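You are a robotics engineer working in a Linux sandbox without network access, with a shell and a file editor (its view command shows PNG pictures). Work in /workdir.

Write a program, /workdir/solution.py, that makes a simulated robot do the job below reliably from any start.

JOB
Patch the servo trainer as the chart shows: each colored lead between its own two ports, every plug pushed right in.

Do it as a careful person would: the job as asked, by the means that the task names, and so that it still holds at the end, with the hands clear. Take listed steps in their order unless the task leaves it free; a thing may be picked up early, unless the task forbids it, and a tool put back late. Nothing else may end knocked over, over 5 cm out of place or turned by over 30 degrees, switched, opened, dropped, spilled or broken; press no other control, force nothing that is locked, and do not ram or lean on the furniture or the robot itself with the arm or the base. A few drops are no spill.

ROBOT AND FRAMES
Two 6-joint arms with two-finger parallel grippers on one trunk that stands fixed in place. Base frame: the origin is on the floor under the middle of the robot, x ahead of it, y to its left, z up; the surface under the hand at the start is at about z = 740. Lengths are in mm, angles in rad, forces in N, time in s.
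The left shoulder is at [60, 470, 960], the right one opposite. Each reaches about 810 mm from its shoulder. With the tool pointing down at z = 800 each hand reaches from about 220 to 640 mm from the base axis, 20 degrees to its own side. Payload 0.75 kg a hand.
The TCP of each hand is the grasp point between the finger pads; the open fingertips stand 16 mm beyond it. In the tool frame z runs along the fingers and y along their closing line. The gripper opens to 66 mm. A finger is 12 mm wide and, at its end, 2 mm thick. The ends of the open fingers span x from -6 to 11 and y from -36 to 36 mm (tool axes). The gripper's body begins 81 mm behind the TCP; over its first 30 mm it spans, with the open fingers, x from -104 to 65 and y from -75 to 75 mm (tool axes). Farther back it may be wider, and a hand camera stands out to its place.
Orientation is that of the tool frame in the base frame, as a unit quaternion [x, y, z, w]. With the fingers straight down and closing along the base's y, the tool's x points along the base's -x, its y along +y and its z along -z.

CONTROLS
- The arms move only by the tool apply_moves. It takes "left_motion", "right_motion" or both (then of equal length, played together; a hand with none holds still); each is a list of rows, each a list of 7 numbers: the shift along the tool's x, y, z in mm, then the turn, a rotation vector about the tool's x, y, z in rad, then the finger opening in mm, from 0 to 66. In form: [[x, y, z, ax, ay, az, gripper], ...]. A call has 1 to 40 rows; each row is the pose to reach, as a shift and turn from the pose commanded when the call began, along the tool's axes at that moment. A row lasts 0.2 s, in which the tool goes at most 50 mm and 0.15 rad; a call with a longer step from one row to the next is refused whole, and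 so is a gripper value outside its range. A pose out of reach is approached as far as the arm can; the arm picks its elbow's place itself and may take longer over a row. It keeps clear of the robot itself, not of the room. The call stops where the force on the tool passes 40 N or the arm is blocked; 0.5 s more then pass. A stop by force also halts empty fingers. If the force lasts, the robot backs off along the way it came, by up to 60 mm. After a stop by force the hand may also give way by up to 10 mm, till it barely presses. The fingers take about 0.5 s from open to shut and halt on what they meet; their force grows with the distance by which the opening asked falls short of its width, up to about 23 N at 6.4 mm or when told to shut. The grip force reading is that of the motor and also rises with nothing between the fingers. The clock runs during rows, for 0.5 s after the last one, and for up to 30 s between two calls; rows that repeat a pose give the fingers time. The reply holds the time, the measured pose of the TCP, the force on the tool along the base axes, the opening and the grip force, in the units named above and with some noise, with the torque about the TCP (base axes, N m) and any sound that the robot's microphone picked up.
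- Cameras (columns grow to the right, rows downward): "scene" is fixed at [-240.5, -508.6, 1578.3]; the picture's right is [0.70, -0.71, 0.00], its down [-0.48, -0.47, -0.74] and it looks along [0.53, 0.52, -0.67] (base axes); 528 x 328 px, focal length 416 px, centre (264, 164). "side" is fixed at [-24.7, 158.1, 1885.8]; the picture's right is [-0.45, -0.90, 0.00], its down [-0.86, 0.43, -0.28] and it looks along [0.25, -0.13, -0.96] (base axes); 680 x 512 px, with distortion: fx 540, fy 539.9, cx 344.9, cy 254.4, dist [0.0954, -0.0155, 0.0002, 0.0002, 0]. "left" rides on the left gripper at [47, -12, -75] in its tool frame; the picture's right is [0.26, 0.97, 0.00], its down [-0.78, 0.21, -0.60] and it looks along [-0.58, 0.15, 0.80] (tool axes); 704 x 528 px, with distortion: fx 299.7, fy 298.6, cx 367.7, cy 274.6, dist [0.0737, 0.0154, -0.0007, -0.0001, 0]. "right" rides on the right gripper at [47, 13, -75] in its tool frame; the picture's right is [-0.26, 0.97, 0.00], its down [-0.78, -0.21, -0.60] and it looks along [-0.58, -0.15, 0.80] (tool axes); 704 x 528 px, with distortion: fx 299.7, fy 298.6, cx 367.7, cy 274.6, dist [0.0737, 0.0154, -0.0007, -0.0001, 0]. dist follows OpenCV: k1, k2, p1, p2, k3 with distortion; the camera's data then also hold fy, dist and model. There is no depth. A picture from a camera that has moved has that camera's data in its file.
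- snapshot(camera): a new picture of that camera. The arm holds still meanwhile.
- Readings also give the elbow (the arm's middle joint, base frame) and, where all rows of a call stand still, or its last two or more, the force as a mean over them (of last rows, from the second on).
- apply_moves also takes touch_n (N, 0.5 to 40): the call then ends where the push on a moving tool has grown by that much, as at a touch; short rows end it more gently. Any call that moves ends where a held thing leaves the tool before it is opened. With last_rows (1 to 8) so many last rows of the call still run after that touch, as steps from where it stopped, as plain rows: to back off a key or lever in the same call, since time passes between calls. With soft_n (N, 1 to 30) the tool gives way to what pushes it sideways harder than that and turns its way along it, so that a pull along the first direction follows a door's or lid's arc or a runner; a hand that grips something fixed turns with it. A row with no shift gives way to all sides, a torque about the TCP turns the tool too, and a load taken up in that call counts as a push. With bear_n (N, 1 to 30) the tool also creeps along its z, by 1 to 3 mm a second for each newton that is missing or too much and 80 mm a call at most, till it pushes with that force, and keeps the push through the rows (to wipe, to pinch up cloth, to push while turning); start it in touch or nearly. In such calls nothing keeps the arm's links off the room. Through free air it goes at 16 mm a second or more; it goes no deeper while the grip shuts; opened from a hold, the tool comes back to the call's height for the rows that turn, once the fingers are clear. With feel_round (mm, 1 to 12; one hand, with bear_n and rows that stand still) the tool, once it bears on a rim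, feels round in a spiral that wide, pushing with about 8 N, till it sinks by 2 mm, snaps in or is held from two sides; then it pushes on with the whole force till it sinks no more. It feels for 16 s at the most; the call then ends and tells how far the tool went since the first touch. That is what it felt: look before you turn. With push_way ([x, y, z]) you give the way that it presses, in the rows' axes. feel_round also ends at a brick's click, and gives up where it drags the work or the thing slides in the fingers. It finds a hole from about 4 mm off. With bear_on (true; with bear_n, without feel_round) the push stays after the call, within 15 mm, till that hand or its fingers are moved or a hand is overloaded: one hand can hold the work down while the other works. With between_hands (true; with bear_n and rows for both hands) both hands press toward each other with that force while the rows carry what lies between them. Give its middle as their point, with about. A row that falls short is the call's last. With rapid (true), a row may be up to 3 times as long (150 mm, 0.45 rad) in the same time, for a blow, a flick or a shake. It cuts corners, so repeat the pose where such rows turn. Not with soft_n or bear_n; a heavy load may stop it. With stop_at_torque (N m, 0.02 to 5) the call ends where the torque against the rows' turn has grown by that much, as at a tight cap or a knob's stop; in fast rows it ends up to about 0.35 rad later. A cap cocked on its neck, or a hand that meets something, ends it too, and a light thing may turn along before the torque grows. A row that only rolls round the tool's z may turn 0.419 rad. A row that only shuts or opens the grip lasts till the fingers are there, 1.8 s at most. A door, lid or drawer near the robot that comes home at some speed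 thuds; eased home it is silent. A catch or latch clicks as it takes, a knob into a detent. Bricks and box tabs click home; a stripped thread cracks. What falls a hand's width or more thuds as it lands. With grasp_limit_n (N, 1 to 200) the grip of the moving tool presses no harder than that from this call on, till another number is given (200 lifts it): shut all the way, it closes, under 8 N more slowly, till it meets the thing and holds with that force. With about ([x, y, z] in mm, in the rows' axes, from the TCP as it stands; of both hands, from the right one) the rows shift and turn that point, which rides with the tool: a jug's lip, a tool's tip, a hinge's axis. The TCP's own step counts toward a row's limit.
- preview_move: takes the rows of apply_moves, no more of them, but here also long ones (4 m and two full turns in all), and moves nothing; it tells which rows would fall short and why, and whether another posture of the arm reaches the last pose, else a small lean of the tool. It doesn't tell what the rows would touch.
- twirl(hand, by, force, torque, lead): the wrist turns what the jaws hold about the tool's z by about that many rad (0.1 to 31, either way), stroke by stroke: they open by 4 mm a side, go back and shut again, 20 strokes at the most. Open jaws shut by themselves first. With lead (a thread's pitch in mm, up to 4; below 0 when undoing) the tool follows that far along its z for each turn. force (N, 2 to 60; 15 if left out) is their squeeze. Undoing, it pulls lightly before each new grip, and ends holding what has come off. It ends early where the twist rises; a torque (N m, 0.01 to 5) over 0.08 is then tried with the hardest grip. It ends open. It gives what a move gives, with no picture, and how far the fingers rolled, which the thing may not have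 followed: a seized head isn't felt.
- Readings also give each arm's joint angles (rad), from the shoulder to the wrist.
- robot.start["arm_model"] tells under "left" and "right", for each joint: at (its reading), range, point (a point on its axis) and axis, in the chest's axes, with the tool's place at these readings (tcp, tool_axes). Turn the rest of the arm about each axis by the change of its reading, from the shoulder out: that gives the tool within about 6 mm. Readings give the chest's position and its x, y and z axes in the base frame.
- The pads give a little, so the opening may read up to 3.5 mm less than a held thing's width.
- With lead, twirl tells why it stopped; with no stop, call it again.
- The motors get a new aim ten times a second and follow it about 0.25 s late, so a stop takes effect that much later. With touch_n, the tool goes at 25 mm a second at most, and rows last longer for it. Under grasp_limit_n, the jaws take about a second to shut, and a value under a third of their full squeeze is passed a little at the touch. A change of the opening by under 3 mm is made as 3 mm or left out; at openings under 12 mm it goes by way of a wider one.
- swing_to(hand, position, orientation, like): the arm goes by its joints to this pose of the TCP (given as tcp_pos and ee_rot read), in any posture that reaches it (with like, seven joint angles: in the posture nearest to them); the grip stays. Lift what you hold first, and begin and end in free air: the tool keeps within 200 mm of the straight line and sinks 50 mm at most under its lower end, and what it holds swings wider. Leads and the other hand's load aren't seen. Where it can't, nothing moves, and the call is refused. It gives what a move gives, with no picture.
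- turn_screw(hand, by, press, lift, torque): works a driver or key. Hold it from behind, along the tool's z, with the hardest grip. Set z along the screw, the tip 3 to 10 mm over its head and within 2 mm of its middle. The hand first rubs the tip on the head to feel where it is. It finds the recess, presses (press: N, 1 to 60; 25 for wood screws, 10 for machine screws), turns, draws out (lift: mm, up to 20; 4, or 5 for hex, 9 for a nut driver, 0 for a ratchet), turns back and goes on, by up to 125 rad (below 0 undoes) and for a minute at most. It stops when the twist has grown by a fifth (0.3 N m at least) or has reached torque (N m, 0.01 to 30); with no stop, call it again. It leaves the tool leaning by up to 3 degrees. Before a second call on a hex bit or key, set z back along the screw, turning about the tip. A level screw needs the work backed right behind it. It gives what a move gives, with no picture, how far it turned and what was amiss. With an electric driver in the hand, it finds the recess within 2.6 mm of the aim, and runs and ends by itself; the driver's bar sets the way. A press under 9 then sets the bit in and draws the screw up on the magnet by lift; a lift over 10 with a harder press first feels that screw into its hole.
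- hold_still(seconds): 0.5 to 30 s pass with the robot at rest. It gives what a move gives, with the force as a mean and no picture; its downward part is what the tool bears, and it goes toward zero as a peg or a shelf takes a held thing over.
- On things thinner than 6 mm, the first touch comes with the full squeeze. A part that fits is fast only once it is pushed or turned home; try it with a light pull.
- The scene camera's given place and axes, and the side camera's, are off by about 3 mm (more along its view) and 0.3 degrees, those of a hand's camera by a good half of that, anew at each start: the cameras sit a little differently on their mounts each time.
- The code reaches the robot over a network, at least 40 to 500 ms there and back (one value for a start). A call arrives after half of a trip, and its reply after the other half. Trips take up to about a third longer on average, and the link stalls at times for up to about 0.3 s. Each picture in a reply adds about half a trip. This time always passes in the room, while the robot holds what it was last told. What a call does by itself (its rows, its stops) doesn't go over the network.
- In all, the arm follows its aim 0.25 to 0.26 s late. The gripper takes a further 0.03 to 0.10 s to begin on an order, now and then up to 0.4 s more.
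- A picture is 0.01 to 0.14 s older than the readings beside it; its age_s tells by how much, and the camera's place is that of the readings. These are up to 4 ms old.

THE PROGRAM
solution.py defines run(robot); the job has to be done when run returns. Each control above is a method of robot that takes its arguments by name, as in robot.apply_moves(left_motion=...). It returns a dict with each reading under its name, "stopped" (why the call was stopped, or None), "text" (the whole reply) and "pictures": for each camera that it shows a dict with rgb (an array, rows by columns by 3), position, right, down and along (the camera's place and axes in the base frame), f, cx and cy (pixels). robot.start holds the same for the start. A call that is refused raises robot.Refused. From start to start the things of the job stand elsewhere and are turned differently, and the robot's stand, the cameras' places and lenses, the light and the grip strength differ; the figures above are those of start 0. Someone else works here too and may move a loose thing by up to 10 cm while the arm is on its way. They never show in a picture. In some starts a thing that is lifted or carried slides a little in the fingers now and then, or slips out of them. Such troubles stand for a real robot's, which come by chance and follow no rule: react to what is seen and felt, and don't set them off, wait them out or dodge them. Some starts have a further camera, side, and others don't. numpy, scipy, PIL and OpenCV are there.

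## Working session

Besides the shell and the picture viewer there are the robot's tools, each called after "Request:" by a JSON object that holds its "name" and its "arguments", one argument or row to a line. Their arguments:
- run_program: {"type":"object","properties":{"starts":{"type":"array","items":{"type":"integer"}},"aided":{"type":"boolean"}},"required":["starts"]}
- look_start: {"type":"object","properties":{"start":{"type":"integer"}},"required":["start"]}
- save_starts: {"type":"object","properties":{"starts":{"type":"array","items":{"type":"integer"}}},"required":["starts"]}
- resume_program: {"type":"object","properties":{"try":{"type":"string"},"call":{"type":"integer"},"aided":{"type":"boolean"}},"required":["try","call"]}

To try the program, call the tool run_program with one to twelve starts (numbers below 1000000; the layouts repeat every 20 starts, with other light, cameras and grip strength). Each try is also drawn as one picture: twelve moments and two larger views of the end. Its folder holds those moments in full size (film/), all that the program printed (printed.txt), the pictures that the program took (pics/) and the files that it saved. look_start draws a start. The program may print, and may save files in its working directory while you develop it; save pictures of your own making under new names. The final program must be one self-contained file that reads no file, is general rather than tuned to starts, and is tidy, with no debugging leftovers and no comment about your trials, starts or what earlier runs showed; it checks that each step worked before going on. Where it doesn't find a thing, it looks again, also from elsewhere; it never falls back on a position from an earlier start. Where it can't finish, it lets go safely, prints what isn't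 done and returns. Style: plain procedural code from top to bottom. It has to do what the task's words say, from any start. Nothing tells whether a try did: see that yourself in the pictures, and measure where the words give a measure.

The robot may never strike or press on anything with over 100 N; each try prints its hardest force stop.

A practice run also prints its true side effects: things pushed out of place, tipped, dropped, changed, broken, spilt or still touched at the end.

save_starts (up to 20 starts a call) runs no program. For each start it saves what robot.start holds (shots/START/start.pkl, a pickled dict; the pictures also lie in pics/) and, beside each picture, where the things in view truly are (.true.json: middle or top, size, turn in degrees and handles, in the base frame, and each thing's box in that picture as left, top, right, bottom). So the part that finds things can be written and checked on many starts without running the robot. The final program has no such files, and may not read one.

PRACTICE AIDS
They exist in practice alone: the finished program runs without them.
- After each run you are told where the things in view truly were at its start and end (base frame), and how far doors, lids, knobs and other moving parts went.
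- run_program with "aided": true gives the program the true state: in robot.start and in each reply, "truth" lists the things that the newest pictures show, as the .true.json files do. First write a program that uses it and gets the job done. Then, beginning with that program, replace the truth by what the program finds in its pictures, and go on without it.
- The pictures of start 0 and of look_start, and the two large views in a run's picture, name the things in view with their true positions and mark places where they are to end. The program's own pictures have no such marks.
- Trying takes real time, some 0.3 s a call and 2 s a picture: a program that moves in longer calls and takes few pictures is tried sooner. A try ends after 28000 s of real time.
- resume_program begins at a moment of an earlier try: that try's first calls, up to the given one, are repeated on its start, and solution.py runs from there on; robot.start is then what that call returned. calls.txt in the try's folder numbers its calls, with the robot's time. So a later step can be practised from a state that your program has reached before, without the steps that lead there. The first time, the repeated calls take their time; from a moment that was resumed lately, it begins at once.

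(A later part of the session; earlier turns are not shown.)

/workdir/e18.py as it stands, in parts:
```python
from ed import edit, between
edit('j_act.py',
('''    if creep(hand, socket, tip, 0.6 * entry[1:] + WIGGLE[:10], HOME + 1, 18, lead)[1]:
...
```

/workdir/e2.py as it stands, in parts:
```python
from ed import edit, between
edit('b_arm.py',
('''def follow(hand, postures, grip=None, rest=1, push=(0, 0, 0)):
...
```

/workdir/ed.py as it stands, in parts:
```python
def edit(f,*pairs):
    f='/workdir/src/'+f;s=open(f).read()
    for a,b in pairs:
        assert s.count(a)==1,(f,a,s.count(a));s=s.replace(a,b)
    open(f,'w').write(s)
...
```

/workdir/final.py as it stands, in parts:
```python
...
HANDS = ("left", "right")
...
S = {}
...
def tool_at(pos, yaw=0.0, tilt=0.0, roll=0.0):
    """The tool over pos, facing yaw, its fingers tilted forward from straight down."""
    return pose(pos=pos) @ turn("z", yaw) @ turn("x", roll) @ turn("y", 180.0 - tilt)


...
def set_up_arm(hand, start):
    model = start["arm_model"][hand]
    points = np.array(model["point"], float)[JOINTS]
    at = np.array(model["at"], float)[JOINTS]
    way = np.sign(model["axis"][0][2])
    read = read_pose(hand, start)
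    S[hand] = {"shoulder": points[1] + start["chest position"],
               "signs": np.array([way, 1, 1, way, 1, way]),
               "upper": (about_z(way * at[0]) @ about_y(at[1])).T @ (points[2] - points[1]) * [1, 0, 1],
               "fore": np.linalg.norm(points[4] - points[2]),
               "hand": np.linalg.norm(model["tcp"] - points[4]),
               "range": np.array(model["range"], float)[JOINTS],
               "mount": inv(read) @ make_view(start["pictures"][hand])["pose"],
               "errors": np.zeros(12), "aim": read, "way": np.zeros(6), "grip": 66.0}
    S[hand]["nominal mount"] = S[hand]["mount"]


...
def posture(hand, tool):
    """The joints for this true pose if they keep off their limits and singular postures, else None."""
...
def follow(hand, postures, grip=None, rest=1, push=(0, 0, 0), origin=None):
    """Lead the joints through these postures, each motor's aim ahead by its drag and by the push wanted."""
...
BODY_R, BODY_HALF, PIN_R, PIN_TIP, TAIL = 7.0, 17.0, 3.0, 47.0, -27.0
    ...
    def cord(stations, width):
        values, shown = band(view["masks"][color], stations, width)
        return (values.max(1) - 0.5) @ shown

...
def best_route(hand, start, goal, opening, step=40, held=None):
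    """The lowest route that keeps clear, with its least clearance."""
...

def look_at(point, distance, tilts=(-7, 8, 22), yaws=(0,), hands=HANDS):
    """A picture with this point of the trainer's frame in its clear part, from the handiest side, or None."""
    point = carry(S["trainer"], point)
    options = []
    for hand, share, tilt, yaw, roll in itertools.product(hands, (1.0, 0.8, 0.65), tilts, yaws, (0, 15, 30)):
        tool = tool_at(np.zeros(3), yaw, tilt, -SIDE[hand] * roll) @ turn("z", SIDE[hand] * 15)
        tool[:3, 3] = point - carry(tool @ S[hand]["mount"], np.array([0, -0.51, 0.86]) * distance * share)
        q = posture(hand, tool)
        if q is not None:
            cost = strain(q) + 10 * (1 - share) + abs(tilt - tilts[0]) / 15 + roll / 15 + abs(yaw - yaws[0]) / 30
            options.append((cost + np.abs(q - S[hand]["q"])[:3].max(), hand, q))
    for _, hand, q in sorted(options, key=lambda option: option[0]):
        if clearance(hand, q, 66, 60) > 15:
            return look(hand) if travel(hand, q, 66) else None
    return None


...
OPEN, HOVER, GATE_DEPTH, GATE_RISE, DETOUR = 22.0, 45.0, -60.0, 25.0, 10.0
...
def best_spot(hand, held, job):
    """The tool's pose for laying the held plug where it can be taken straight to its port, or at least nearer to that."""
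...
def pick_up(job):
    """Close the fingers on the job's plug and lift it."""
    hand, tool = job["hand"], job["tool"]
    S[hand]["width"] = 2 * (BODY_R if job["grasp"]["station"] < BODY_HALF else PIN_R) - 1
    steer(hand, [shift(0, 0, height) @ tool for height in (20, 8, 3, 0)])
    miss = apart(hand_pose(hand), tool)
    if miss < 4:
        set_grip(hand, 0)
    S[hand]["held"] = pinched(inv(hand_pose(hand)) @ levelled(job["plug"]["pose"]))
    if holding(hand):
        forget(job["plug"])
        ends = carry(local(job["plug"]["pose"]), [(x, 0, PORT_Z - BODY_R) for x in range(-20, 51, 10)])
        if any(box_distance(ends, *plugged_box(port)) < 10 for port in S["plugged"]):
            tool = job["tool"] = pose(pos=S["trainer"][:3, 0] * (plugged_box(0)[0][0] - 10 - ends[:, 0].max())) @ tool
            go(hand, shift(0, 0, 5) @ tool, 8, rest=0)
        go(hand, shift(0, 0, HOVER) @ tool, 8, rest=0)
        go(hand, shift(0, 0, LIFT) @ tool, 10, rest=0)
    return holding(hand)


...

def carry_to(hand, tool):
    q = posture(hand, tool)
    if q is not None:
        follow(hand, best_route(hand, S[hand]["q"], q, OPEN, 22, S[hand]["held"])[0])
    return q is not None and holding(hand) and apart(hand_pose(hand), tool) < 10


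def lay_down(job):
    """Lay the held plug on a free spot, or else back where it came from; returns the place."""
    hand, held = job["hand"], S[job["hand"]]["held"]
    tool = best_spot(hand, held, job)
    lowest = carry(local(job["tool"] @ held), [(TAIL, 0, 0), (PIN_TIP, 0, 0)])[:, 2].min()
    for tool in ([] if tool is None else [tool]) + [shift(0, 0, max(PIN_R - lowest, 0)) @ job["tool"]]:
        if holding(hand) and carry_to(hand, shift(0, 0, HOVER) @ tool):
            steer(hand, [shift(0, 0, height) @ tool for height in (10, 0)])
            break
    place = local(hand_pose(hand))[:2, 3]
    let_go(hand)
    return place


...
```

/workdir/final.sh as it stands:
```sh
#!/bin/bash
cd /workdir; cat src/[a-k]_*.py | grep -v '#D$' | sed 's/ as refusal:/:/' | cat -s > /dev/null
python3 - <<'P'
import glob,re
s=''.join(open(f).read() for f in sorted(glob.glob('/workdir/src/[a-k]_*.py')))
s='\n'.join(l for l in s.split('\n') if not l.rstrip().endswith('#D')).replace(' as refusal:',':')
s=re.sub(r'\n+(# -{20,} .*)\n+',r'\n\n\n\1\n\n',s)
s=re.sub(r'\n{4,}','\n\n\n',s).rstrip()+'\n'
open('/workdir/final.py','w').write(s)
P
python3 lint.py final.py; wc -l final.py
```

View /workdir/v/a.png

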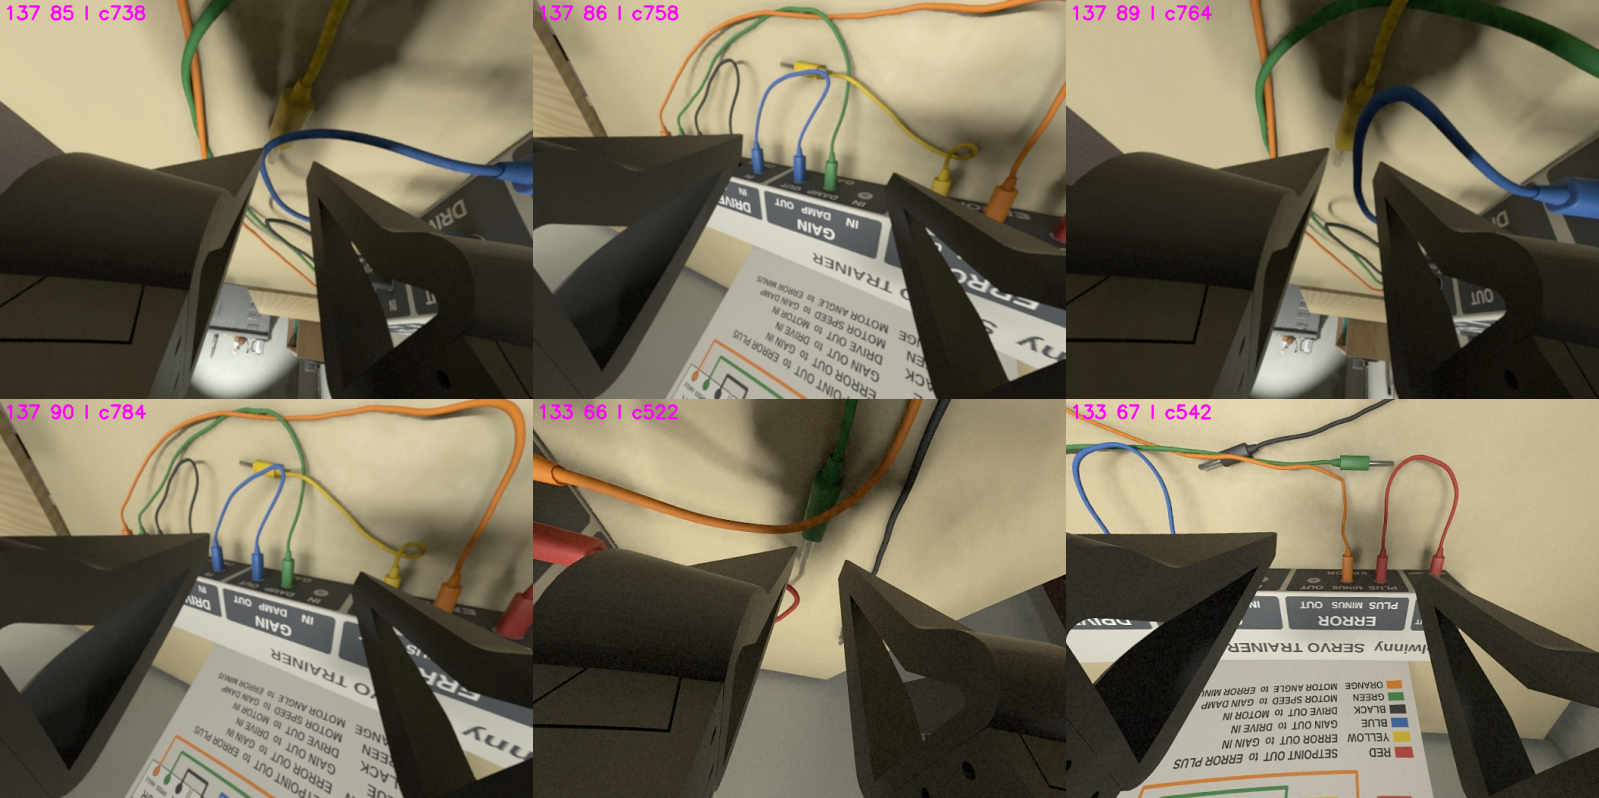

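```bash
cd /workdir; cat src/i_plan.py
```

```text
# ---------------------------------------------------------------- what lies where

def free_ports(color):
    return [port for port in S["wiring"][color] if port not in S["plugged"]]


def lying(color):
    return [plug for plug in S["lying"] if plug["color"] == color]


def anchors(color):
    """Where this lead's cord comes out of its plugs that are in a port."""
    return [np.array([-60, PORT_Y[port]]) for port in S["wiring"][color] if port in S["plugged"]]


def cord_length(color):
    return np.ptp(PORT_Y[list(S["wiring"][color])]) + 180


def note_table(view):
    """Bring the map of the cords and the list of loose plugs up to date with a picture."""
    if view is None:
        return
    flats, shown = flat_masks(view, 4.0)
    for color in COLORS:
        S["cords"][color][shown] = flats[color][shown]
    found = plugs_on_table(view, [color for color in COLORS if free_ports(color)], S["lying"])
    for plug in S["lying"]:
        outline = carry(local(plug["pose"]), block_points((-20, -9, 0), (20, 9, 0), 8))
        again = [new for new in found if new["color"] == plug["color"] and apart(new["pose"], plug["pose"]) < 25]
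        for new in again:
            vote = new["sure"] + 0.8 * plug["sure"] * (new["pose"][:3, 0] @ plug["pose"][:3, 0])
            new.update(pose=new["pose"] @ turn("z", 180 * (vote < 0)), sure=min(abs(vote), 1.0))
        if not again and on_map(shown.astype(np.float32), outline).min() < 0.5:
            found.append({**plug, "view": None})
    found = [{"view": view, **plug} for plug in found
             if sum(apart(plug["pose"], place) < 20 for place in S["phantoms"][plug["color"]]) < 2]
    found.sort(key=lambda plug: -(plug["share"] + min(plug["sure"], 0.5) + 0.3 * (plug["view"] is view)))
    S["lying"] = [plug for color in COLORS
                  for plug in [plug for plug in found if plug["color"] == color][:len(free_ports(color))]]


def forget(plug):
    S["lying"] = [other for other in S["lying"] if other is not plug]


def litter(color, points):
    """The share of these points of the trainer's frame on which other leads lie."""
    return np.max([on_map(S["cords"][other], points) for other in COLORS if other != color], axis=0).mean(-1)


def missing():
    return {color for color in COLORS if len(lying(color)) < len(free_ports(color))}


def search_table(near, everywhere=False):
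    """Look over the table, the nearest places first, till every loose plug is known."""
    rounds = (([(x, y) for x in (-230, -70) for y in (-400, -150, 150, 400)], 400, (-7, 8, 22)),
              ([(x, y) for x in (-30, -150, -260) for y in (-480, -280, -60, 60, 280, 480)], 300, (22, 8, -7)))
    for spots, distance, tilts in rounds:
        while spots and (everywhere or missing() - S["sought"]):
            near = min(spots, key=lambda spot: np.hypot(spot[0] - near[0], spot[1] - near[1]))
            spots.remove(near)
            note_table(look_at((*near, 0), distance, tilts))
        everywhere = False
    S["sought"] = missing()
    say("search done; missing", missing())  #D


# ---------------------------------------------------------------- planning

OPEN, HOVER, GATE_DEPTH, GATE_RISE, DETOUR = 22.0, 45.0, -60.0, 25.0, 10.0


def all_grasps():
    """Ways to take a lying plug, as the tool's pose in its frame, with the lowest fingertip just over the table."""
    grasps = []
    for (station, a), (tilt, b), roll, flip in itertools.product(
            ((-3, 0), (4, 1), (-9, 1.5), (32, 7)), ((25, 0), (15, 2), (35, 4), (5, 5)), (0, 10, -10, 20, -20, 28, -28), (0, 180)):
        t, r = np.radians(tilt), np.radians(abs(roll))
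        bite = (BODY_R - 0.5 - 5 * np.sin(t) * np.cos(r) - 10.5 * np.sin(r)) / (np.cos(t) * np.cos(r))
        if bite > 0.9:
            grasps.append({"tool": tool_at([station, 0, 0], flip, tilt, roll) @ shift(-2, 0, bite - 16), "station": station,
                           "name": (station, tilt, roll, flip), "cost": a + b + 1.5 * (abs(roll) / 10) ** 1.7,
                           "opening": OPEN, "direct": not flip and station < BODY_HALF and abs(roll) <= 10})
    return grasps


GRASPS = all_grasps()
CORD_GRASPS = [{"tool": tool_at([0, 0, 5 * np.sin(np.radians(tilt)) - 0.7], flip, tilt, roll) @ shift(-2, 0, -16),
                "station": 0, "name": (0, tilt, roll, flip), "cost": abs(tilt - 5) / 10 + (roll / 10) ** 2,
                "opening": 13.0, "direct": False}
               for tilt, roll, flip in itertools.product((5, -10, 20), (0, 10, -10, 20, -20), (0, 180))]


def pinched(held):
    """A plug's pose in the tool's frame once the fingers have squared it up, its z toward the wrist."""
    pitch = np.degrees(np.arctan2(-held[2, 0], held[0, 0]))
    return shift(held[0, 3], 0, held[2, 3]) @ turn("y", pitch) @ turn("x", 180 * (abs(pitch) < 90))


def port_pose(port, trainer=None):
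    return (S["trainer"] if trainer is None else trainer) @ shift(0, PORT_Y[port], PORT_Z)


def tool_for(socket, held, roll, depth, aside=0.0, above=0.0):
    """The tool's pose that puts the held plug's tip this deep into a port."""
    return socket @ shift(depth - PIN_TIP, aside, above) @ turn("x", roll) @ inv(held)


def way_in(hand, held, port):
    """The cost and the roll of the best way for this hand to bring the held plug into a port, or None."""
    options = []
    for roll in (0, 10, -10, 20, -20):
        gate = posture(hand, tool_for(port_pose(port), held, roll, GATE_DEPTH, 0, GATE_RISE))
        deep = posture(hand, tool_for(port_pose(port), held, roll, 20))
        if gate is not None and deep is not None:
            options.append((max(strain(gate), strain(deep)) + abs(roll) / 10, roll, deep))
    for cost, roll, deep in sorted(options, key=lambda option: option[0]):
        if clearance(hand, deep, OPEN) > 2:
            return cost, roll
    return None


def best_grasp(color, plug, port, limit=np.inf, grasps=GRASPS, hands=HANDS):
    """The cheapest grasp of a lying plug; it is direct if the same grip can take the plug into the port."""
    plug, best, ways = levelled(plug), None, {}
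    crowding = {station: 25 * litter(color, carry(local(plug), block_points((station - 8, -14, 0), (station + 8, 14, 0), 2)))
                for station in {grasp["station"] for grasp in grasps}}
    ranked = [(grasp["cost"] + crowding[grasp["station"]] + 3 * S["tried"].count((color, grasp["name"])), grasp) for grasp in grasps]
    for base, grasp in sorted(ranked, key=lambda item: item[0]):
        for hand in hands if base + DETOUR * (not grasp["direct"]) < limit else ():
            tool = plug @ grasp["tool"]
            low = posture(hand, tool)
            high = None if low is None else posture(hand, shift(0, 0, HOVER) @ tool)
            if high is None:
                continue
            key = (hand,) + grasp["name"][:2]
            if grasp["direct"] and key not in ways:
                ways[key] = way_in(hand, pinched(inv(grasp["tool"])), port)
            way = grasp["direct"] and ways[key]
            cost = base + max(strain(low), strain(high)) + (min(way[0], DETOUR) if way else DETOUR)
            if cost < limit:
                gap = min(clearance(hand, q, grasp["opening"]) for q in (low, high))
                cost += max(4 - gap, 0)
                if gap > 1 and cost < limit:
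                    best, limit = {"cost": cost, "hand": hand, "grasp": grasp, "tool": tool, "direct": bool(way)}, cost
    return best


def spot_cost(color, spots):
    """How ill-suited these places of the trainer's frame are for a loose plug to lie."""
    spots = np.asarray(spots, float)
    around = spots[..., None, :2] + block_points((-24, -24, 0), (24, 24, 0), 4)[::2, :2]
    under_ports = np.clip(spots[..., 0] + 130, 0, None) * (np.abs(spots[..., 1]) < BOX_SIZE[1] + 40)
    by_stand = np.clip(STAND_X + 90 - S["trainer"][0, 3] - spots[..., 0], 0, None)
    return 20 * litter(color, around) + under_ports / 6 + by_stand / 15 + np.clip(by_stand - 45, 0, None) / 4


def dragged(end, start, goal, length):
    """Where the end of a cord of this length gets to when its other end goes straight from start to goal."""
    for point in np.linspace(start, goal, 20):
        end = point + (end - point) * np.minimum(1, length / (np.linalg.norm(end - point, axis=-1, keepdims=True) + 1e-6))
    return end


def best_lane(plug, mate, port):
    """How far from the face to carry a plug so that its loose mate is dragged to a good place: cost, lane, place."""
    start, options = local(plug["pose"])[:2, 3], []
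    for lane in np.arange(GATE_DEPTH - PIN_TIP, STAND_X + 115 - S["trainer"][0, 3], -50):
        end, length = local(mate["pose"])[:2, 3], cord_length(plug["color"]) + 35
        for a, b in itertools.pairwise([start, (lane, PORT_Y[port]), (-30, PORT_Y[port])]):
            end = dragged(end, a, b, length)
        moved = np.linalg.norm(end - local(mate["pose"])[:2, 3]) > 15
        options.append((float(spot_cost(plug["color"], end)) * moved - lane / 60 - 2, lane, end))
    return min(options, key=lambda option: option[0])


def harm(plug, port):
    """What filling this port now does to loose plugs: it may shut them in, or pin down a cord that must move."""
    total = 0.0
    for other in S["lying"]:
        x, y = local(other["pose"])[:2, 3] - [0, PORT_Y[port]]
        if other is not plug and abs(y) < 55:
            total += 50 if x > -90 else 4 if x > -150 else 0
        if other["color"] != plug["color"] and all(y * (PORT_Y[own] - PORT_Y[port]) < 0 for own in S["wiring"][other["color"]]):
            beneath = block_points((-140, PORT_Y[port] - 10, 0), (-10, PORT_Y[port] + 10, 0), 2)
            total += 8 * (on_map(S["cords"][other["color"]], beneath).mean() > 0.015)
    return total


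def next_job():
    """The loose plug to take next with its port; aside is set if it only has to be moved out of the way."""
    jobs = []
    for plug in S["lying"]:
        color, (x, y) = plug["color"], local(plug["pose"])[:2, 3]
        mate = next((other for other in lying(color) if other is not plug), None)
        for port in free_ports(color):
            job = {"plug": plug, "port": port, "lane": GATE_DEPTH - PIN_TIP, "mate": mate, "aside": False}
            cost = abs(y - PORT_Y[port]) / 150 - x / 60 + 4 * S["setbacks"].count(color) - 12 * (len(free_ports(color)) == 1)
            cost -= 6 * ramp(plug["pose"][0, 3], STAND_X + 80, STAND_X + 40)
            if mate:
                drag_cost, job["lane"], job["end"] = best_lane(plug, mate, port)
                twin = sum(S["wiring"][color]) - port
                cost += drag_cost + 12 * ((job["end"][1] - PORT_Y[port]) * (PORT_Y[twin] - PORT_Y[port]) < 0)
            jobs.append((cost + harm(plug, port), job))
            if x > -90 and abs(y) < BOX_SIZE[1] + 25:
                jobs.append((cost + 40, {**job, "aside": True}))
    best, least = None, np.inf
    for cost, job in sorted(jobs, key=lambda item: item[0]):
        plan = best_grasp(job["plug"]["color"], job["plug"]["pose"], job["port"], least - cost) if cost < least else None
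        if plan:
            best, least = {**job, **plan}, cost + plan["cost"]
    return best


def best_spot(hand, held, job):
    """The tool's pose for laying the held plug where it can be taken straight to its port, or at least nearer to that."""
    color, port, start = job["plug"]["color"], job["port"], local(hand_pose(hand) @ held)
    grid = np.array(list(itertools.product((-110, -135, -160, -190), range(-440, 441, 40), range(-150, 181, 30))), float)
    costs = (spot_cost(color, grid) + np.hypot(*(grid[:, :2] - start[:2, 3]).T) / 100
             + np.abs(grid[:, 1] - PORT_Y[port]) / 150 + np.abs(wrap(grid[:, 2] - heading(start))) / 45)
    tails = grid[:, :2] + TAIL * np.c_[np.cos(np.radians(grid[:, 2])), np.sin(np.radians(grid[:, 2]))]
    for anchor in anchors(color):
        costs[np.linalg.norm(tails - anchor, axis=1) > cord_length(color) - 45] = np.inf
    if job["mate"]:
        mate = local(job["mate"]["pose"])[:2, 3]
        x, y = (grid[:, :2] - mate).T
        costs += np.maximum(np.abs(wrap(grid[:, 2] - np.degrees(np.arctan2(y, x)))) - 30, 0) / 10
        costs += np.maximum(np.linalg.norm(start[:2, 3] - mate) - np.hypot(x, y), 0) / 20
    fingers = np.r_[on_finger(FINGER_POINTS, 1, 17), on_finger(FINGER_POINTS, -1, 17)]
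    best, least = None, np.inf
    for k in np.argsort(costs):
        spot = S["trainer"] @ shift(grid[k, 0], grid[k, 1], BODY_R + 1) @ turn("z", grid[k, 2])
        for roll in (0, 15, -15) if costs[k] < least else ():
            tool = spot @ turn("x", roll) @ inv(held)
            tool = shift(0, 0, max(1 - carry(local(tool), fingers)[:, 2].min(), 0)) @ tool
            low, high = posture(hand, tool), posture(hand, shift(0, 0, HOVER) @ tool)
            if low is not None and high is not None and clearance(hand, low, OPEN) > 3:
                cost = costs[k] + strain(low) + abs(roll) / 15
                onward = best_grasp(color, spot, port, min(least - cost, DETOUR))
                cost += onward["cost"] if onward else DETOUR + 5
                if cost < least:
                    best, least = tool, cost
                break
    return best


def cord_points(color):
    """Places on the table where this lead's bare cord lies, some millimetres apart, with its heading there."""
    layer = cv2.GaussianBlur(S["cords"][color], (0, 0), 0.8)
    x, y = MAP_X + S["trainer"][0, 3], MAP_Y + S["trainer"][1, 3]
    found = (layer > 0.5) & (x > STAND_X + 10) & (np.abs(y) < HAND_Y) & ((MAP_X < 0) | (np.abs(MAP_Y) > BOX_SIZE[1] + 30))
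    points = np.c_[MAP_X[found], MAP_Y[found]]
    angles = np.radians(np.arange(0, 180, 10))
    ways = np.c_[np.cos(angles), np.sin(angles)]
    filled = on_map(layer, points[:, None, None] + ways[:, None] * np.arange(-12, 13, 3)[:, None]).mean(-1)
    best = filled.argmax(1)
    across = on_map(layer, points[:, None] + (ways[best, ::-1] * [-1, 1])[:, None] * np.array([0, -1.5, 1.5, -7, 7])[:, None])
    ridge = (filled.max(1) > 0.5) & (across.argmax(1) == 0) & (across[:, 3:].max(1) < 0.3)
    points = np.c_[points, np.degrees(angles[best])][ridge]
    return points[np.unique(points[:, :2] // 8, axis=0, return_index=True)[1]]


def along_cord(start, points):
    """How far each of a cord's points is from start along the cord, across short gaps in it."""
    nodes = np.r_[[start], points[:, :2]]
    gaps = np.linalg.norm(nodes[:, None] - nodes, axis=2) + 0.01
    return dijkstra(gaps * (gaps < np.r_[120, np.full(len(points), 45)][:, None]), indices=0)[1:]


def plan_tug(color, plug):
    """Where to take a cord and pull it to, so that a plug out of reach or (None) out of sight comes into the open."""
    points = cord_points(color)
    if len(points) < 5:
        return None
    if plug:
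        end, hidden = local(plug["pose"])[:2, 3], 0
    else:
        known = anchors(color) + [local(mate["pose"])[:2, 3] for mate in lying(color)] + [points[len(points) // 2, :2]]
        reach = along_cord(known[0], points)
        end, hidden = points[np.where(reach < cord_length(color) + 60, reach, 0).argmax(), :2], 30
    angles, options = np.radians(np.arange(0, 360, 20)), []
    moves = np.concatenate([length * np.c_[np.cos(angles), np.sin(angles)] for length in (70, 110, 150, 200)])
    for k, slack in enumerate(along_cord(end, points)):
        here, goals = points[k, :2], points[k, :2] + moves
        if 45 < slack + hidden < cord_length(color):
            ends = dragged(end, np.broadcast_to(here, goals.shape), goals, slack)
            good = (moves @ (here - end) >= 0) & (np.linalg.norm(ends - end, axis=1) > 35)
            for anchor in anchors(color):
                limit = max(np.linalg.norm(here - anchor), cord_length(color) - 20 - slack - hidden)
                good &= np.linalg.norm(goals - anchor, axis=1) <= limit
            costs = spot_cost(color, ends) + spot_cost(color, goals) / 3 + np.linalg.norm(moves, axis=1) / 100 + slack / 80
            costs += 4 * sum(np.linalg.norm(here - place) < 40 for place in S["tugs"][color])
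            options += [(costs[m], k, m, ends[m]) for m in np.flatnonzero(good)]
    best, least, grasps = None, np.inf, {}
    for cost, k, m, place in sorted(options, key=lambda option: option[0]):
        if cost + DETOUR < least and k not in grasps:
            cord = S["trainer"] @ shift(*points[k, :2]) @ turn("z", points[k, 2])
            grasps[k] = best_grasp(color, cord, None, least - cost, CORD_GRASPS)
        if grasps.get(k) and cost + grasps[k]["cost"] < least:
            hand, tool, move = grasps[k]["hand"], grasps[k]["tool"], S["trainer"][:2, :2] @ moves[m]
            path = [posture(hand, shift(*(u * move), 10) @ tool) for u in (1, 0.75, 0.5, 0.25)]
            if all(q is not None and clearance(hand, q, OPEN) > 2 for q in path):
                least = cost + grasps[k]["cost"]
                best = {**grasps[k], "color": color, "point": points[k, :2], "move": move, "end": place, "lost": not plug}
    return best


def next_tug(desperate):
    """A tug for a plug that cannot be grasped, or that is missing though its mate is plugged in or nothing else is left."""
    for color in COLORS:
        stuck = [plug for plug in lying(color) if not best_grasp(color, plug["pose"], free_ports(color)[0])]
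        if color in missing() and (desperate or anchors(color)):
            stuck.append(None)
        for plug in stuck if len(S["tugs"][color]) < 6 else ():
            plan = plan_tug(color, plug)
            if plan:
                return plan
    return None
```

```bash
cd /workdir; cat src/e_plug.py src/h_chart.py
```

```text
# ---------------------------------------------------------------- seeing the plugs

HUES = {"red": (3, 19, 0.35), "orange": (-42, 21, 0.3), "yellow": (-82, 16, 0.35),
        "green": (-156, 36, 0.22), "blue": (122, 25, 0.5)}
COLORS = tuple(HUES) + ("black",)
BODY_R, BODY_HALF, PIN_R, PIN_TIP, TAIL = 7.0, 17.0, 3.0, 47.0, -27.0
SIDES, FRONT, REAR, PIN, TIP, CREASE = range(6)
PART_WORTH = np.array([0.5, 1.0, 1.0, 0.7, 2.5, 0.4])


def ramp(x, low, high):
    return np.clip((x - low) / (high - low), 0, 1)


def color_masks(relative):
    """How much each pixel, given relative to the ground's color, looks like each lead."""
    level = np.log(np.maximum(relative, 0) + 0.035)
    red, blue = level[..., 0] - level[..., 1], level[..., 2] - level[..., 1]
    strength, hue, shade = np.hypot(red, blue), np.degrees(np.arctan2(blue, red)), relative.mean(-1)
    masks = {color: ramp(np.abs(wrap(hue - middle)), width + 4, width - 4) * ramp(strength, 0.6 * least, 1.4 * least)
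             for color, (middle, width, least) in HUES.items()}
    hollow = cv2.morphologyEx(level[..., 0], cv2.MORPH_BLACKHAT, np.ones((45, 45), np.uint8))
    deep = ramp(shade, 0.25, 0.15) * ramp(hollow + blue - red, 0.1, 0.3)
    dark = (ramp(shade, 0.65, 0.45) * np.maximum(ramp(blue - red, 0.0, 0.15), deep)
            * ramp(strength, 0.75, 0.55) * (1 - masks["green"]))
    ridge = cv2.morphologyEx(level.max(-1), cv2.MORPH_BLACKHAT, np.ones((7, 7), np.uint8))
    colored = cv2.dilate(np.max(list(masks.values()), axis=0), np.ones((7, 7), np.uint8))
    masks["black"] = np.maximum(dark, ramp(ridge, 0.25, 0.55) * (1 - colored))
    return {color: mask.astype(np.float32) for color, mask in masks.items()}


def add_colors(view):
    """Add the colors relative to the table's, and a mask for each lead, to a view."""
    if "masks" in view:
        return
    rgb = cv2.GaussianBlur(view["rgb"], (0, 0), 0.6)
    x, y = np.meshgrid(np.arange(-270, -15, 6), np.arange(-480, 480, 6))
    uv = project(view, carry(S["trainer"], np.stack([x, y, 0 * x], -1)))
    table = sample(rgb, uv[sample(view["clear"], uv, 0.0) > 0.99])
    table = table[np.isfinite(table).all(1)]
    if len(table) > 80:
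        S[view["hand"]]["table"] = np.median(table[table.sum(1) >= np.median(table.sum(1))], axis=0)
    view["relative"] = rgb / S[view["hand"]]["table"]
    view["masks"] = color_masks(view["relative"])
    view["signals"] = {color: color_signal(view["relative"], color) for color in COLORS}


def color_signal(relative, color):
    """A picture that is high on this lead and, for the bright colors, zero on the table and its shadows."""
    if color == "black":
        return -0.5 * np.log(relative.mean(2) + 0.1)
    hue = np.radians(HUES[color][0])
    return relative @ np.float32([np.cos(hue), -np.cos(hue) - np.sin(hue), np.sin(hue)]) / (relative.mean(2) + 0.3)


def body_section():
    """Points round the body's section, a square with round corners, and their outward ways."""
    angles = np.arange(72) * np.pi / 36
    ring = np.c_[0 * angles, np.cos(angles), np.sin(angles)]
    ring *= 6.85 / (np.abs(ring) ** 3.6).sum(1, keepdims=True) ** (1 / 3.6)
    outs = ring * np.abs(ring) ** 1.6
    return ring, outs / np.linalg.norm(outs, axis=1, keepdims=True)


SECTION, SECTION_OUTS = body_section()


def plug_outline(eye, crease=False):
    """Points of a plug's outline as seen from eye, with their outward ways, their tangents and their parts."""
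    toward, away = np.arctan2(eye[2], eye[1]), np.hypot(eye[1], eye[2])
    axis, rows = np.array([1.0, 0, 0]), []
    facing = (SECTION_OUTS * (eye - SECTION)).sum(1) > 0
    first = int(np.argmax(facing & ~np.roll(facing, 1)))
    last = first + facing.sum() - 1
    for k, side in ((first, -1), (last % 72, 1)):
        rows += [[x * axis + SECTION[k], SECTION_OUTS[k], axis, [SIDES] * 3] for x in np.linspace(-15, 15, 12)]
        angle = toward + side * np.arccos(min(PIN_R / away, 1.0))
        out = np.array([0, np.cos(angle), np.sin(angle)])
        rows += [[x * axis + PIN_R * out, out, axis, [PIN] * 3] for x in np.linspace(22, 43, 8)]
    for end, part in ((-1, REAR), (1, FRONT), (-1, CREASE))[:3 if crease and eye[0] < -BODY_HALF else 2]:
        low, high = (last, first + 72) if end * eye[0] > BODY_HALF and part != CREASE else (first, last)
        for k in (low + (high - low) * np.linspace(0.07, 0.93, 15)).round().astype(int) % 72:
            rows.append([end * (BODY_HALF - 0.4) * axis + 0.965 * SECTION[k], end * axis,
                         SECTION_OUTS[k, [0, 2, 1]] * [0, -1, 1], [part] * 3])
    ball = (PIN_TIP - 2.7) * axis
    across = np.array([0, -np.sin(toward), np.cos(toward)])
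    ahead = np.cross(across, eye - ball) / np.linalg.norm(eye - ball)
    ahead *= np.sign(ahead[0])
    for angle in np.linspace(-0.6, 0.6, 5):
        out = ahead * np.cos(angle) + across * np.sin(angle)
        rows.append([ball + PIN_R * out, out, across * np.cos(angle) - ahead * np.sin(angle), [TIP] * 3])
    points, outs, ways, parts = np.array(rows, float).transpose(1, 0, 2)
    parts, rays = parts[:, 0], points - eye
    nearest = points - rays * ((points[:, 1:] * rays[:, 1:]).sum(1) / (rays[:, 1:] ** 2).sum(1))[:, None]
    off_axis = np.hypot(nearest[:, 1], nearest[:, 2])
    hidden = (parts == REAR) & (off_axis < 4.6) | (parts == FRONT) & (off_axis < 3.6) & (eye[0] > BODY_HALF)
    hidden |= np.isin(parts, (PIN, TIP)) & (points[:, 0] - rays[:, 0] * BODY_R / away < BODY_HALF + 2)
    return points[~hidden], outs[~hidden], ways[~hidden], parts[~hidden]


def projected_outline(view, plug, crease=False):
    """Points of a plug's outline with their pixels, their outward normals in the picture and their parts."""
    points, outs, ways, parts = plug_outline((inv(plug) @ view["pose"])[:3, 3], crease)
    uv, along, across = project(view, carry(plug, [points, points + 0.1 * ways, points + 0.1 * outs]))
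    normals = (along - uv)[:, ::-1] * [-1, 1] / (np.linalg.norm(along - uv, axis=1)[:, None] + 1e-9)
    return points, uv, normals * np.sign(((across - uv) * normals).sum(1))[:, None], parts.astype(int)


def outline_in_view(view, color, plug, span):
    """Match a plug's outline to the picture: points, their pixels, normals and parts, and how many are in sight."""
    points, uv, normals, parts = projected_outline(view, plug)
    clear = sample(view["clear"], uv, 0.0) > 0.99
    offset, peak, _, ok = edge_search(-view["signals"][color], uv, normals, span)
    inside = 2.5 + np.array([0, 2.0 * view["f"][0] / apart(plug, view["pose"]) * (color == "black")])[:, None, None]
    ok &= (peak > 0.035) & (sample(view["masks"][color], uv + (offset[:, None] - inside) * normals, 0.0).max(0) > 0.25)
    darker = edge_search(view["gray"], uv, normals, span)
    dark_offset, dark_peak, level, dark_ok = darker
    sharp = dark_ok & (dark_peak > np.maximum(0.13 * level, 5)) & (parts == REAR) & ~(ok & (peak * level > dark_peak))
    offset, ok = np.where(sharp, dark_offset, offset), (ok | sharp) & (parts < PIN)
    if span <= 4:
        lighter = edge_search(-view["gray"], uv, normals, span)
        pin_offset, pin_peak, _, pin_ok = np.where(dark_peak > 0.7 * lighter[1], darker, lighter)
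        offset = np.where(parts >= PIN, pin_offset, offset)
        ok |= (parts >= PIN) & (pin_ok > 0) & (pin_peak > 3)
    ok &= clear
    return points[ok], (uv + offset[:, None] * normals)[ok], normals[ok], parts[ok], int((clear & (parts < PIN)).sum())


def fit_plug(view, color, first, spread, spans, pin_weight=0.1, roll=0):
    """Fit a plug's pose to its outline; spread is the doubt of first along and about its three axes."""
    add_colors(view)
    plug, bloom = first, 0.0
    weights = 1.0 / np.r_[spread, 0.5] ** 2
    for span in spans:
        points, target, normals, parts, in_sight = outline_in_view(view, color, plug @ turn("x", roll), span)
        points = carry(turn("x", roll), points)
        for _ in range(3):
            here, *moved = project(view, carry(plug, points + 0.01 * np.eye(4, 3, -1)[:, None]))
            slope = ((moved - here) * normals).sum(-1).T * 100
            miss = ((here - target) * normals).sum(1) + bloom * (parts < PIN)
            jac = np.c_[slope, np.cross(points, slope), parts < PIN]
            trust = np.where(parts >= PIN, pin_weight, 1.0) / (1 + (miss * 2.5 / span) ** 2) / span ** 2
            step = np.linalg.solve(jac.T @ (jac * trust[:, None]) + np.diag(weights),
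                                   -jac.T @ (miss * trust) - weights * np.r_[untwist(inv(first) @ plug), bloom])
            plug, bloom = plug @ twist(step), bloom + step[6]
    sides, front, rear, pin, tip = np.bincount(parts[np.abs(miss) < 1.3], minlength=5).tolist()
    return {"pose": plug, "color": color, "hits": sides + front + rear, "share": (sides + front + rear) / max(in_sight, 1),
            "ends": front + rear, "rear": rear, "pin": pin + tip, "tip": tip}


def pitched(held, degrees):
    """A held plug's pose in the tool's frame once it has turned pin down between the fingertips."""
    return shift(2, 0, 12) @ turn("y", degrees) @ shift(-2, 0, -12) @ held


def match_grip(view, color, held, pitches, *shifts):
    """Try the held plug at these pitches and shifts along its axes; the best match's score and pose in the tool's frame."""
    add_colors(view)
    down, right = np.gradient(np.log(cv2.GaussianBlur(view["rgb"], (0, 0), 1.0) + 10), axis=(0, 1))
    power = (right ** 2 + down ** 2).mean(2) + 0.025 ** 2
    edges = np.dstack([(right ** 2 - down ** 2).mean(2) / power, (2 * right * down).mean(2) / power])
    tool, moves = view["pose"] @ inv(S[view["hand"]]["mount"]), np.array(list(itertools.product(*shifts)))
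    cocked, mask, matches = np.interp(view["opening"], (13.5, 14.4, 15.0), (0, 22, 45)), view["masks"][color], []
    for pitch, roll in itertools.product(pitches, {cocked, -cocked}):
        plug = tool @ pitched(held, pitch)
        points, _, normals, parts = projected_outline(view, plug @ turn("x", roll), crease=True)
        uv = project(view, carry(plug, carry(turn("x", roll), points) + moves[:, None]))
        x, y = normals.T
        edge = (sample(edges, uv, 0.0) * np.c_[x * x - y * y, 2 * x * y]).sum(-1) - 0.3
        tint = sample(mask, uv - 3 * normals, 0.0) - sample(mask, uv + 3 * normals, 0.0) - 0.3
        evidence = (edge + 0.7 * tint * (parts < PIN) * (color != "black")) * sample(view["clear"], uv, 0.0)
        scores = evidence @ PART_WORTH[parts] - np.abs(moves) @ (0.35, 1.0, 0.5) - 0.1 * abs(pitch)
        matches.append((scores.max(), pitched(held, pitch) @ pose(pos=moves[scores.argmax()])))
    return max(matches, key=lambda match: match[0])


def hits_box(eye, points, low, high):
    """Which rays from eye through the points pass through a box."""
    rays = np.where(np.abs(points - eye) < 1e-6, 1e-6, points - eye)
    a, b = (np.array(low) - eye) / rays, (np.array(high) - eye) / rays
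    return np.minimum(a, b).max(-1) < np.maximum(a, b).min(-1)


MAP_STEP = 1.5
MAP_X, MAP_Y = np.meshgrid(np.arange(-360, 120, MAP_STEP), np.arange(-680, 680, MAP_STEP), indexing="ij")


def on_map(layer, points):
    return sample(layer, (points[..., 1::-1] - [MAP_Y[0, 0], MAP_X[0, 0]]) / MAP_STEP, 0.0)


def flat_masks(view, height):
    """The leads' masks laid onto a level plane over the table, and where the view shows that plane."""
    add_colors(view)
    eye = (inv(S["trainer"]) @ view["pose"])[:3, 3]
    grid = np.stack([MAP_X, MAP_Y, np.full_like(MAP_X, height)], -1)
    near = np.hypot(MAP_X - eye[0], MAP_Y - eye[1]) < 1.6 * eye[2]
    uv = np.full(MAP_X.shape + (2,), -9.0)
    uv[near] = project(view, carry(S["trainer"], grid[near]))
    shown = sample(view["clear"], uv, 0.0) > 0.5
    for box in [((0, -BOX_SIZE[1], height - 1), BOX_SIZE)] + [plugged_box(port) for port in S["plugged"]]:
        shown[shown] = ~hits_box(eye, grid[shown], *box)
    return {color: sample(mask, uv, 0.0) * shown for color, mask in view["masks"].items()}, shown


def plugs_on_table(view, colors=COLORS, known=()):
    """The plugs that lie on the table in this picture, in the base frame; the known ones are looked for in their places too."""
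    flats = flat_masks(view, BODY_R)[0]
    along, across = np.meshgrid(np.arange(-15, 15.1, 3), np.arange(-5, 5.1, 2.5))
    body = np.c_[along.ravel(), across.ravel()]
    flanks = np.array([(a, b) for a in np.arange(-15, 15.1, 5) for b in (-13.0, 13.0)])
    shoulders = np.array([(a, b) for a in (-26.0, 26.0) for b in (-7.0, 7.0)])
    tries = np.stack(np.meshgrid(np.arange(-8, 9), np.arange(-8, 9), np.arange(0, 180, 7.5)), -1).reshape(-1, 3)
    cos, sin = np.cos(np.radians(tries[:, 2:])), np.sin(np.radians(tries[:, 2:]))
    plugs = []

    def filled(flat, i, j, marks):
        return sample(flat, np.stack([j + tries[:, 1:2] + (sin * marks[:, 0] + cos * marks[:, 1]) / MAP_STEP,
                                      i + tries[:, :1] + (cos * marks[:, 0] - sin * marks[:, 1]) / MAP_STEP], -1), 0.0).mean(1)

    for color in colors:
        flat = flats[color]
        thick = cv2.GaussianBlur(flat, (0, 0), 4.0 / MAP_STEP) - 0.7 * cv2.GaussianBlur(flat, (0, 0), 20.0 / MAP_STEP)
        for _ in range(8):
            i, j = np.unravel_index(thick.argmax(), thick.shape)
            if thick[i, j] < 0.4:
                break
            thick[max(i - 12, 0):i + 13, max(j - 12, 0):j + 13] = 0
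            score = filled(flat, i, j, body) - 0.6 * filled(flat, i, j, flanks) - 0.3 * filled(flat, i, j, shoulders)
            if score.max() < 0.35:
                continue
            di, dj, yaw = tries[score.argmax()]
            guess = shift(MAP_X[i, j] + di * MAP_STEP, MAP_Y[i, j] + dj * MAP_STEP, BODY_R) @ turn("z", yaw)
            plugs += filter(None, [settle_plug(view, color, S["trainer"] @ guess)])
    for old in known:
        if all(apart(old["pose"], other["pose"]) > 6 for other in plugs):
            if on_map(flats[old["color"]], carry(local(old["pose"]), np.c_[body, 0 * body[:, 0]])).mean() > 0.3:
                plugs += filter(None, [settle_plug(view, old["color"], old["pose"])])
    distinct = []
    for plug in sorted(plugs, key=lambda plug: -plug["merit"]):
        if all((np.abs(inv(levelled(other["pose"])) @ plug["pose"])[:2, 3] > (28, 11)).any() for other in distinct):
            distinct.append(plug)
    return distinct


def cord_score(view, color, plug):
    """How much the picture shows a cord behind this plug and a pin in front, rather than the other way round."""
    def band(image, stations, width):
        uv = project(view, carry(plug, [[[a, b, -0.5] for b in np.linspace(-width, width, 21)] for a in stations]))
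        return sample(image, uv, 0.0), (sample(view["clear"], uv[:, 10], 0.0) > 0.5) / len(stations)

    def cord(stations, width):
        values, shown = band(view["masks"][color], stations, width)
        return (values.max(1) - 0.5) @ shown

    def dullness(stations):
        values, shown = band(view["signals"][color], stations, 1.5)
        return np.clip(2 * (values.mean(1) - body) + 0.3, -1.0, 0.4) @ shown

    if color != "black":
        near = np.arange(24, 44, 2.0)
        return cord(-near, 5) - cord(near, 5)
    near, far = np.arange(20, 31, 1.0), np.arange(54, 76, 2.0)
    body = np.median(band(view["signals"][color], np.arange(-14, 15, 2.0), 4)[0])
    return 1.5 * (dullness(-near) - dullness(near)) + 0.5 * (cord(-far, 12) - cord(far, 12))


def settle_plug(view, color, guess):
    """Fit a plug that lies flat or, seen from close by, on a cord or on its edge, and tell which way its pin points."""
    size = view["f"][0] / apart(guess, view["pose"])
    wide, fits = max(int(5 * size), 5), []
    for height, roll in ((0, 0), (4, 0), (1, 45))[:3 if size > 1.6 else 1]:
        first = shift(0, 0, S["trainer"][2, 3] + BODY_R + height - guess[2, 3]) @ levelled(guess) @ turn("x", roll)
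        spreads = [(10, 3, 3, 0.2, 0.1, 0.12)] * 2 if height else [(10, 10, 0.5, 0.02, 0.01, 0.3), (5, 5, 1.0, 0.06, 0.03, 0.2)]
        plug = fit_plug(view, color, first, spreads[0], (wide, max(wide // 2, 5), 5))["pose"]
        score = cord_score(view, color, levelled(plug))
        fit = fit_plug(view, color, plug @ turn("z", 180 * (score < 0)), spreads[1], (4, 3, 2, 2))
        fits.append({**fit, "sure": abs(score), "merit": fit["hits"] - 4 * (height > 0)})
    fit = max(fits, key=lambda fit: fit["merit"])
    x, y = fit["pose"][:2, 3]
    matches = fit["hits"] >= 20 and fit["share"] > (0.5 if size > 1.6 else 0.62) and fit["ends"] >= 4
    free = box_distance(carry(local(fit["pose"]), [(TAIL, 0, 0), (-TAIL, 0, 0)]), *FIXTURES[0]) > -2
    return fit if matches and free and x > STAND_X + 2 and abs(y) < 610 else None


# ---------------------------------------------------------------- the chart

CHART_X, CHART_Z = 245.0, 190.0


def wiring_in(view):
    """Each color's two ports, from the chart's row of dots, which is spaced like the ports; None if unreadable."""
    y, z = np.meshgrid(np.arange(450, -450, -1.0), np.arange(CHART_Z + 170, CHART_Z - 130, -1.0))
    uv = project(view, carry(S["trainer"], np.stack([np.full_like(y, CHART_X), y, z], -1)))
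    rgb = cv2.GaussianBlur(sample(view["rgb"], uv, 0.0), (0, 0), 1.2) + 5
    ink = rgb / cv2.morphologyEx(rgb, cv2.MORPH_CLOSE, np.ones((25, 25), np.uint8))
    ink[sample(view["clear"], uv, 0.0) < 0.99] = 1.0
    red, blue = ink[..., 0] - ink[..., 1], ink[..., 2] - ink[..., 1]
    hue = np.degrees(np.arctan2(blue, red))
    nearest = np.argmin([np.abs(wrap(hue - middle)) for middle, _, _ in HUES.values()], axis=0)
    marks = [cv2.morphologyEx(((nearest == k) & (np.hypot(red, blue) > 0.17)).astype(np.uint8), cv2.MORPH_OPEN,
                              np.ones((3, 3), np.uint8)) for k in range(len(HUES))]
    rows, columns = y.shape
    lines = []
    for slope in np.arange(-0.16, 0.161, 0.005):
        across = np.clip((np.arange(rows)[:, None] + slope * (np.arange(columns) - columns / 2)).round().astype(int), 0, rows - 1)
        sheared = np.array([mark[across, np.arange(columns)] for mark in marks])
        runs = (sheared[..., 1:] > sheared[..., :-1]).sum(-1)
        for row in np.flatnonzero((runs == 2).all(0) & (sheared.sum(-1) < 45).all(0)):
            lines.append((int(sheared[:, row].sum()), sheared[:, row], ink[across[row], np.arange(columns)].mean(1)))
    for _, profiles, shade in sorted(lines, key=lambda item: -item[0])[:20]:
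        dots = sorted((np.mean(run), color) for profile, color in zip(profiles, HUES)
                      for run in ndimage.value_indices(ndimage.label(profile)[0], ignore_value=0).values())
        if len(dots) != 10:
            continue
        at, fits = np.array([column for column, _ in dots]), []
        for black in itertools.combinations(range(12), 2):
            others = np.delete(np.arange(12), black)
            a, b, c = np.linalg.lstsq(np.c_[PORT_Y[others], np.ones(10), -at * PORT_Y[others]], at, rcond=None)[0]
            expected = (a * PORT_Y + b) / (c * PORT_Y + 1)
            if np.interp(expected[list(black)], np.arange(columns), shade).max() < 0.6:
                fits.append((np.abs(expected[others] - at).max(), black, others))
        if fits and min(fit[0] for fit in fits) < 3.5:
            _, black, others = min(fits, key=lambda fit: fit[0])
            return {"black": black, **{color: tuple(int(port) for port, dot in zip(others, dots) if dot[1] == color)
                                       for color in HUES}}
    return None


def read_chart():
    """Look at the chart, from other places too if need be, till two readings agree."""
    readings = []
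    for y, distance, z in ((-40, 400, 0), (40, 400, 0), (0, 450, -30), (-120, 450, 0), (120, 450, 0), (0, 350, 30)):
        view = look_at((CHART_X, y, CHART_Z + z), distance, tilts=(60, 50, 70))
        wiring = view and wiring_in(view)
        if wiring and wiring in readings:
            return wiring
        readings += [wiring] if wiring else []
    return readings[0] if len(readings) == 1 else None
```

```bash
cd /workdir; grep -n "look_at(" src/*.py | cut -c1-170; cat > e20.py <<'P'
from ed import edit, between
edit('f_route.py',
('def look_at(point, distance, tilts=(-7, 8, 22), yaws=(0,), hands=HANDS):','def look_at(point, distance, tilts=(-7, 8, 22)):'),
('''    for hand, share, tilt, yaw, roll in itertools.product(hands, (1.0, 0.8, 0.65), tilts, yaws, (0, 15, 30)):
        tool = tool_at(np.zeros(3), yaw, tilt,''','''    for hand, share, tilt, roll in itertools.product(HANDS, (1.0, 0.8, 0.65), tilts, (0, 15, 30)):
        tool = tool_at(np.zeros(3), 0, tilt,'''),
(' + roll / 15 + abs(yaw - yaws[0]) / 30',' + roll / 15'))
edit('i_plan.py',
('''    ranked = [(grasp["cost"] + crowding[grasp["station"]] + 3 * S["tried"].count((color, grasp["name"])), grasp) for grasp in grasps]
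''','''    ranked = [(grasp["cost"] + crowding[grasp["station"]] + 3 * S["tried"].count((color, grasp["name"])), grasp)
              for grasp in grasps]
'''))
edit('j_act.py',
('''def carry_to(hand, tool):
    q = posture(hand, tool)
    if q is not None:
        follow(hand, best_route(hand, S[hand]["q"], q, OPEN, 22, S[hand]["held"])[0])
    return''','''def carry_to(hand, tool):
    """Carry the held plug; a stop on the way means that it has caught on a cord."""
    q = posture(hand, tool)
    if q is not None:
        S[hand]["caught"] = not follow(hand, best_route(hand, S[hand]["q"], q, OPEN, 18, S[hand]["held"])[0])
    return'''),
('''    tool = best_spot(hand, held, job)
''','''    tool = None if S[hand]["caught"] else best_spot(hand, held, job)
'''),
('''    S[hand]["width"] = 2 * (BODY_R if''','''    S[hand]["caught"] = False
    S[hand]["width"] = 2 * (BODY_R if'''))
edit('b_arm.py',('"way": np.zeros(6), "grip": 66.0}','"way": np.zeros(6), "grip": 66.0, "caught": False}'))
P
python3 e20.py; ./final.sh; ./mk.sh; awk 'length>120' final.py | wc -l
```

```text
src/f_route.py:124:def look_at(point, distance, tilts=(-7, 8, 22), yaws=(0,), hands=HANDS):
src/h_chart.py:51:        view = look_at((CHART_X, y, CHART_Z + z), distance, tilts=(60, 50, 70))
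src/i_plan.py:66:            note_table(look_at((*near, 0), distance, tilts))
src/k_main.py:79:                note_table(look_at((place[0], place[1], 0), 330))
unused globals []
long lines []
1921 final.py
2013 solution.py
29
```

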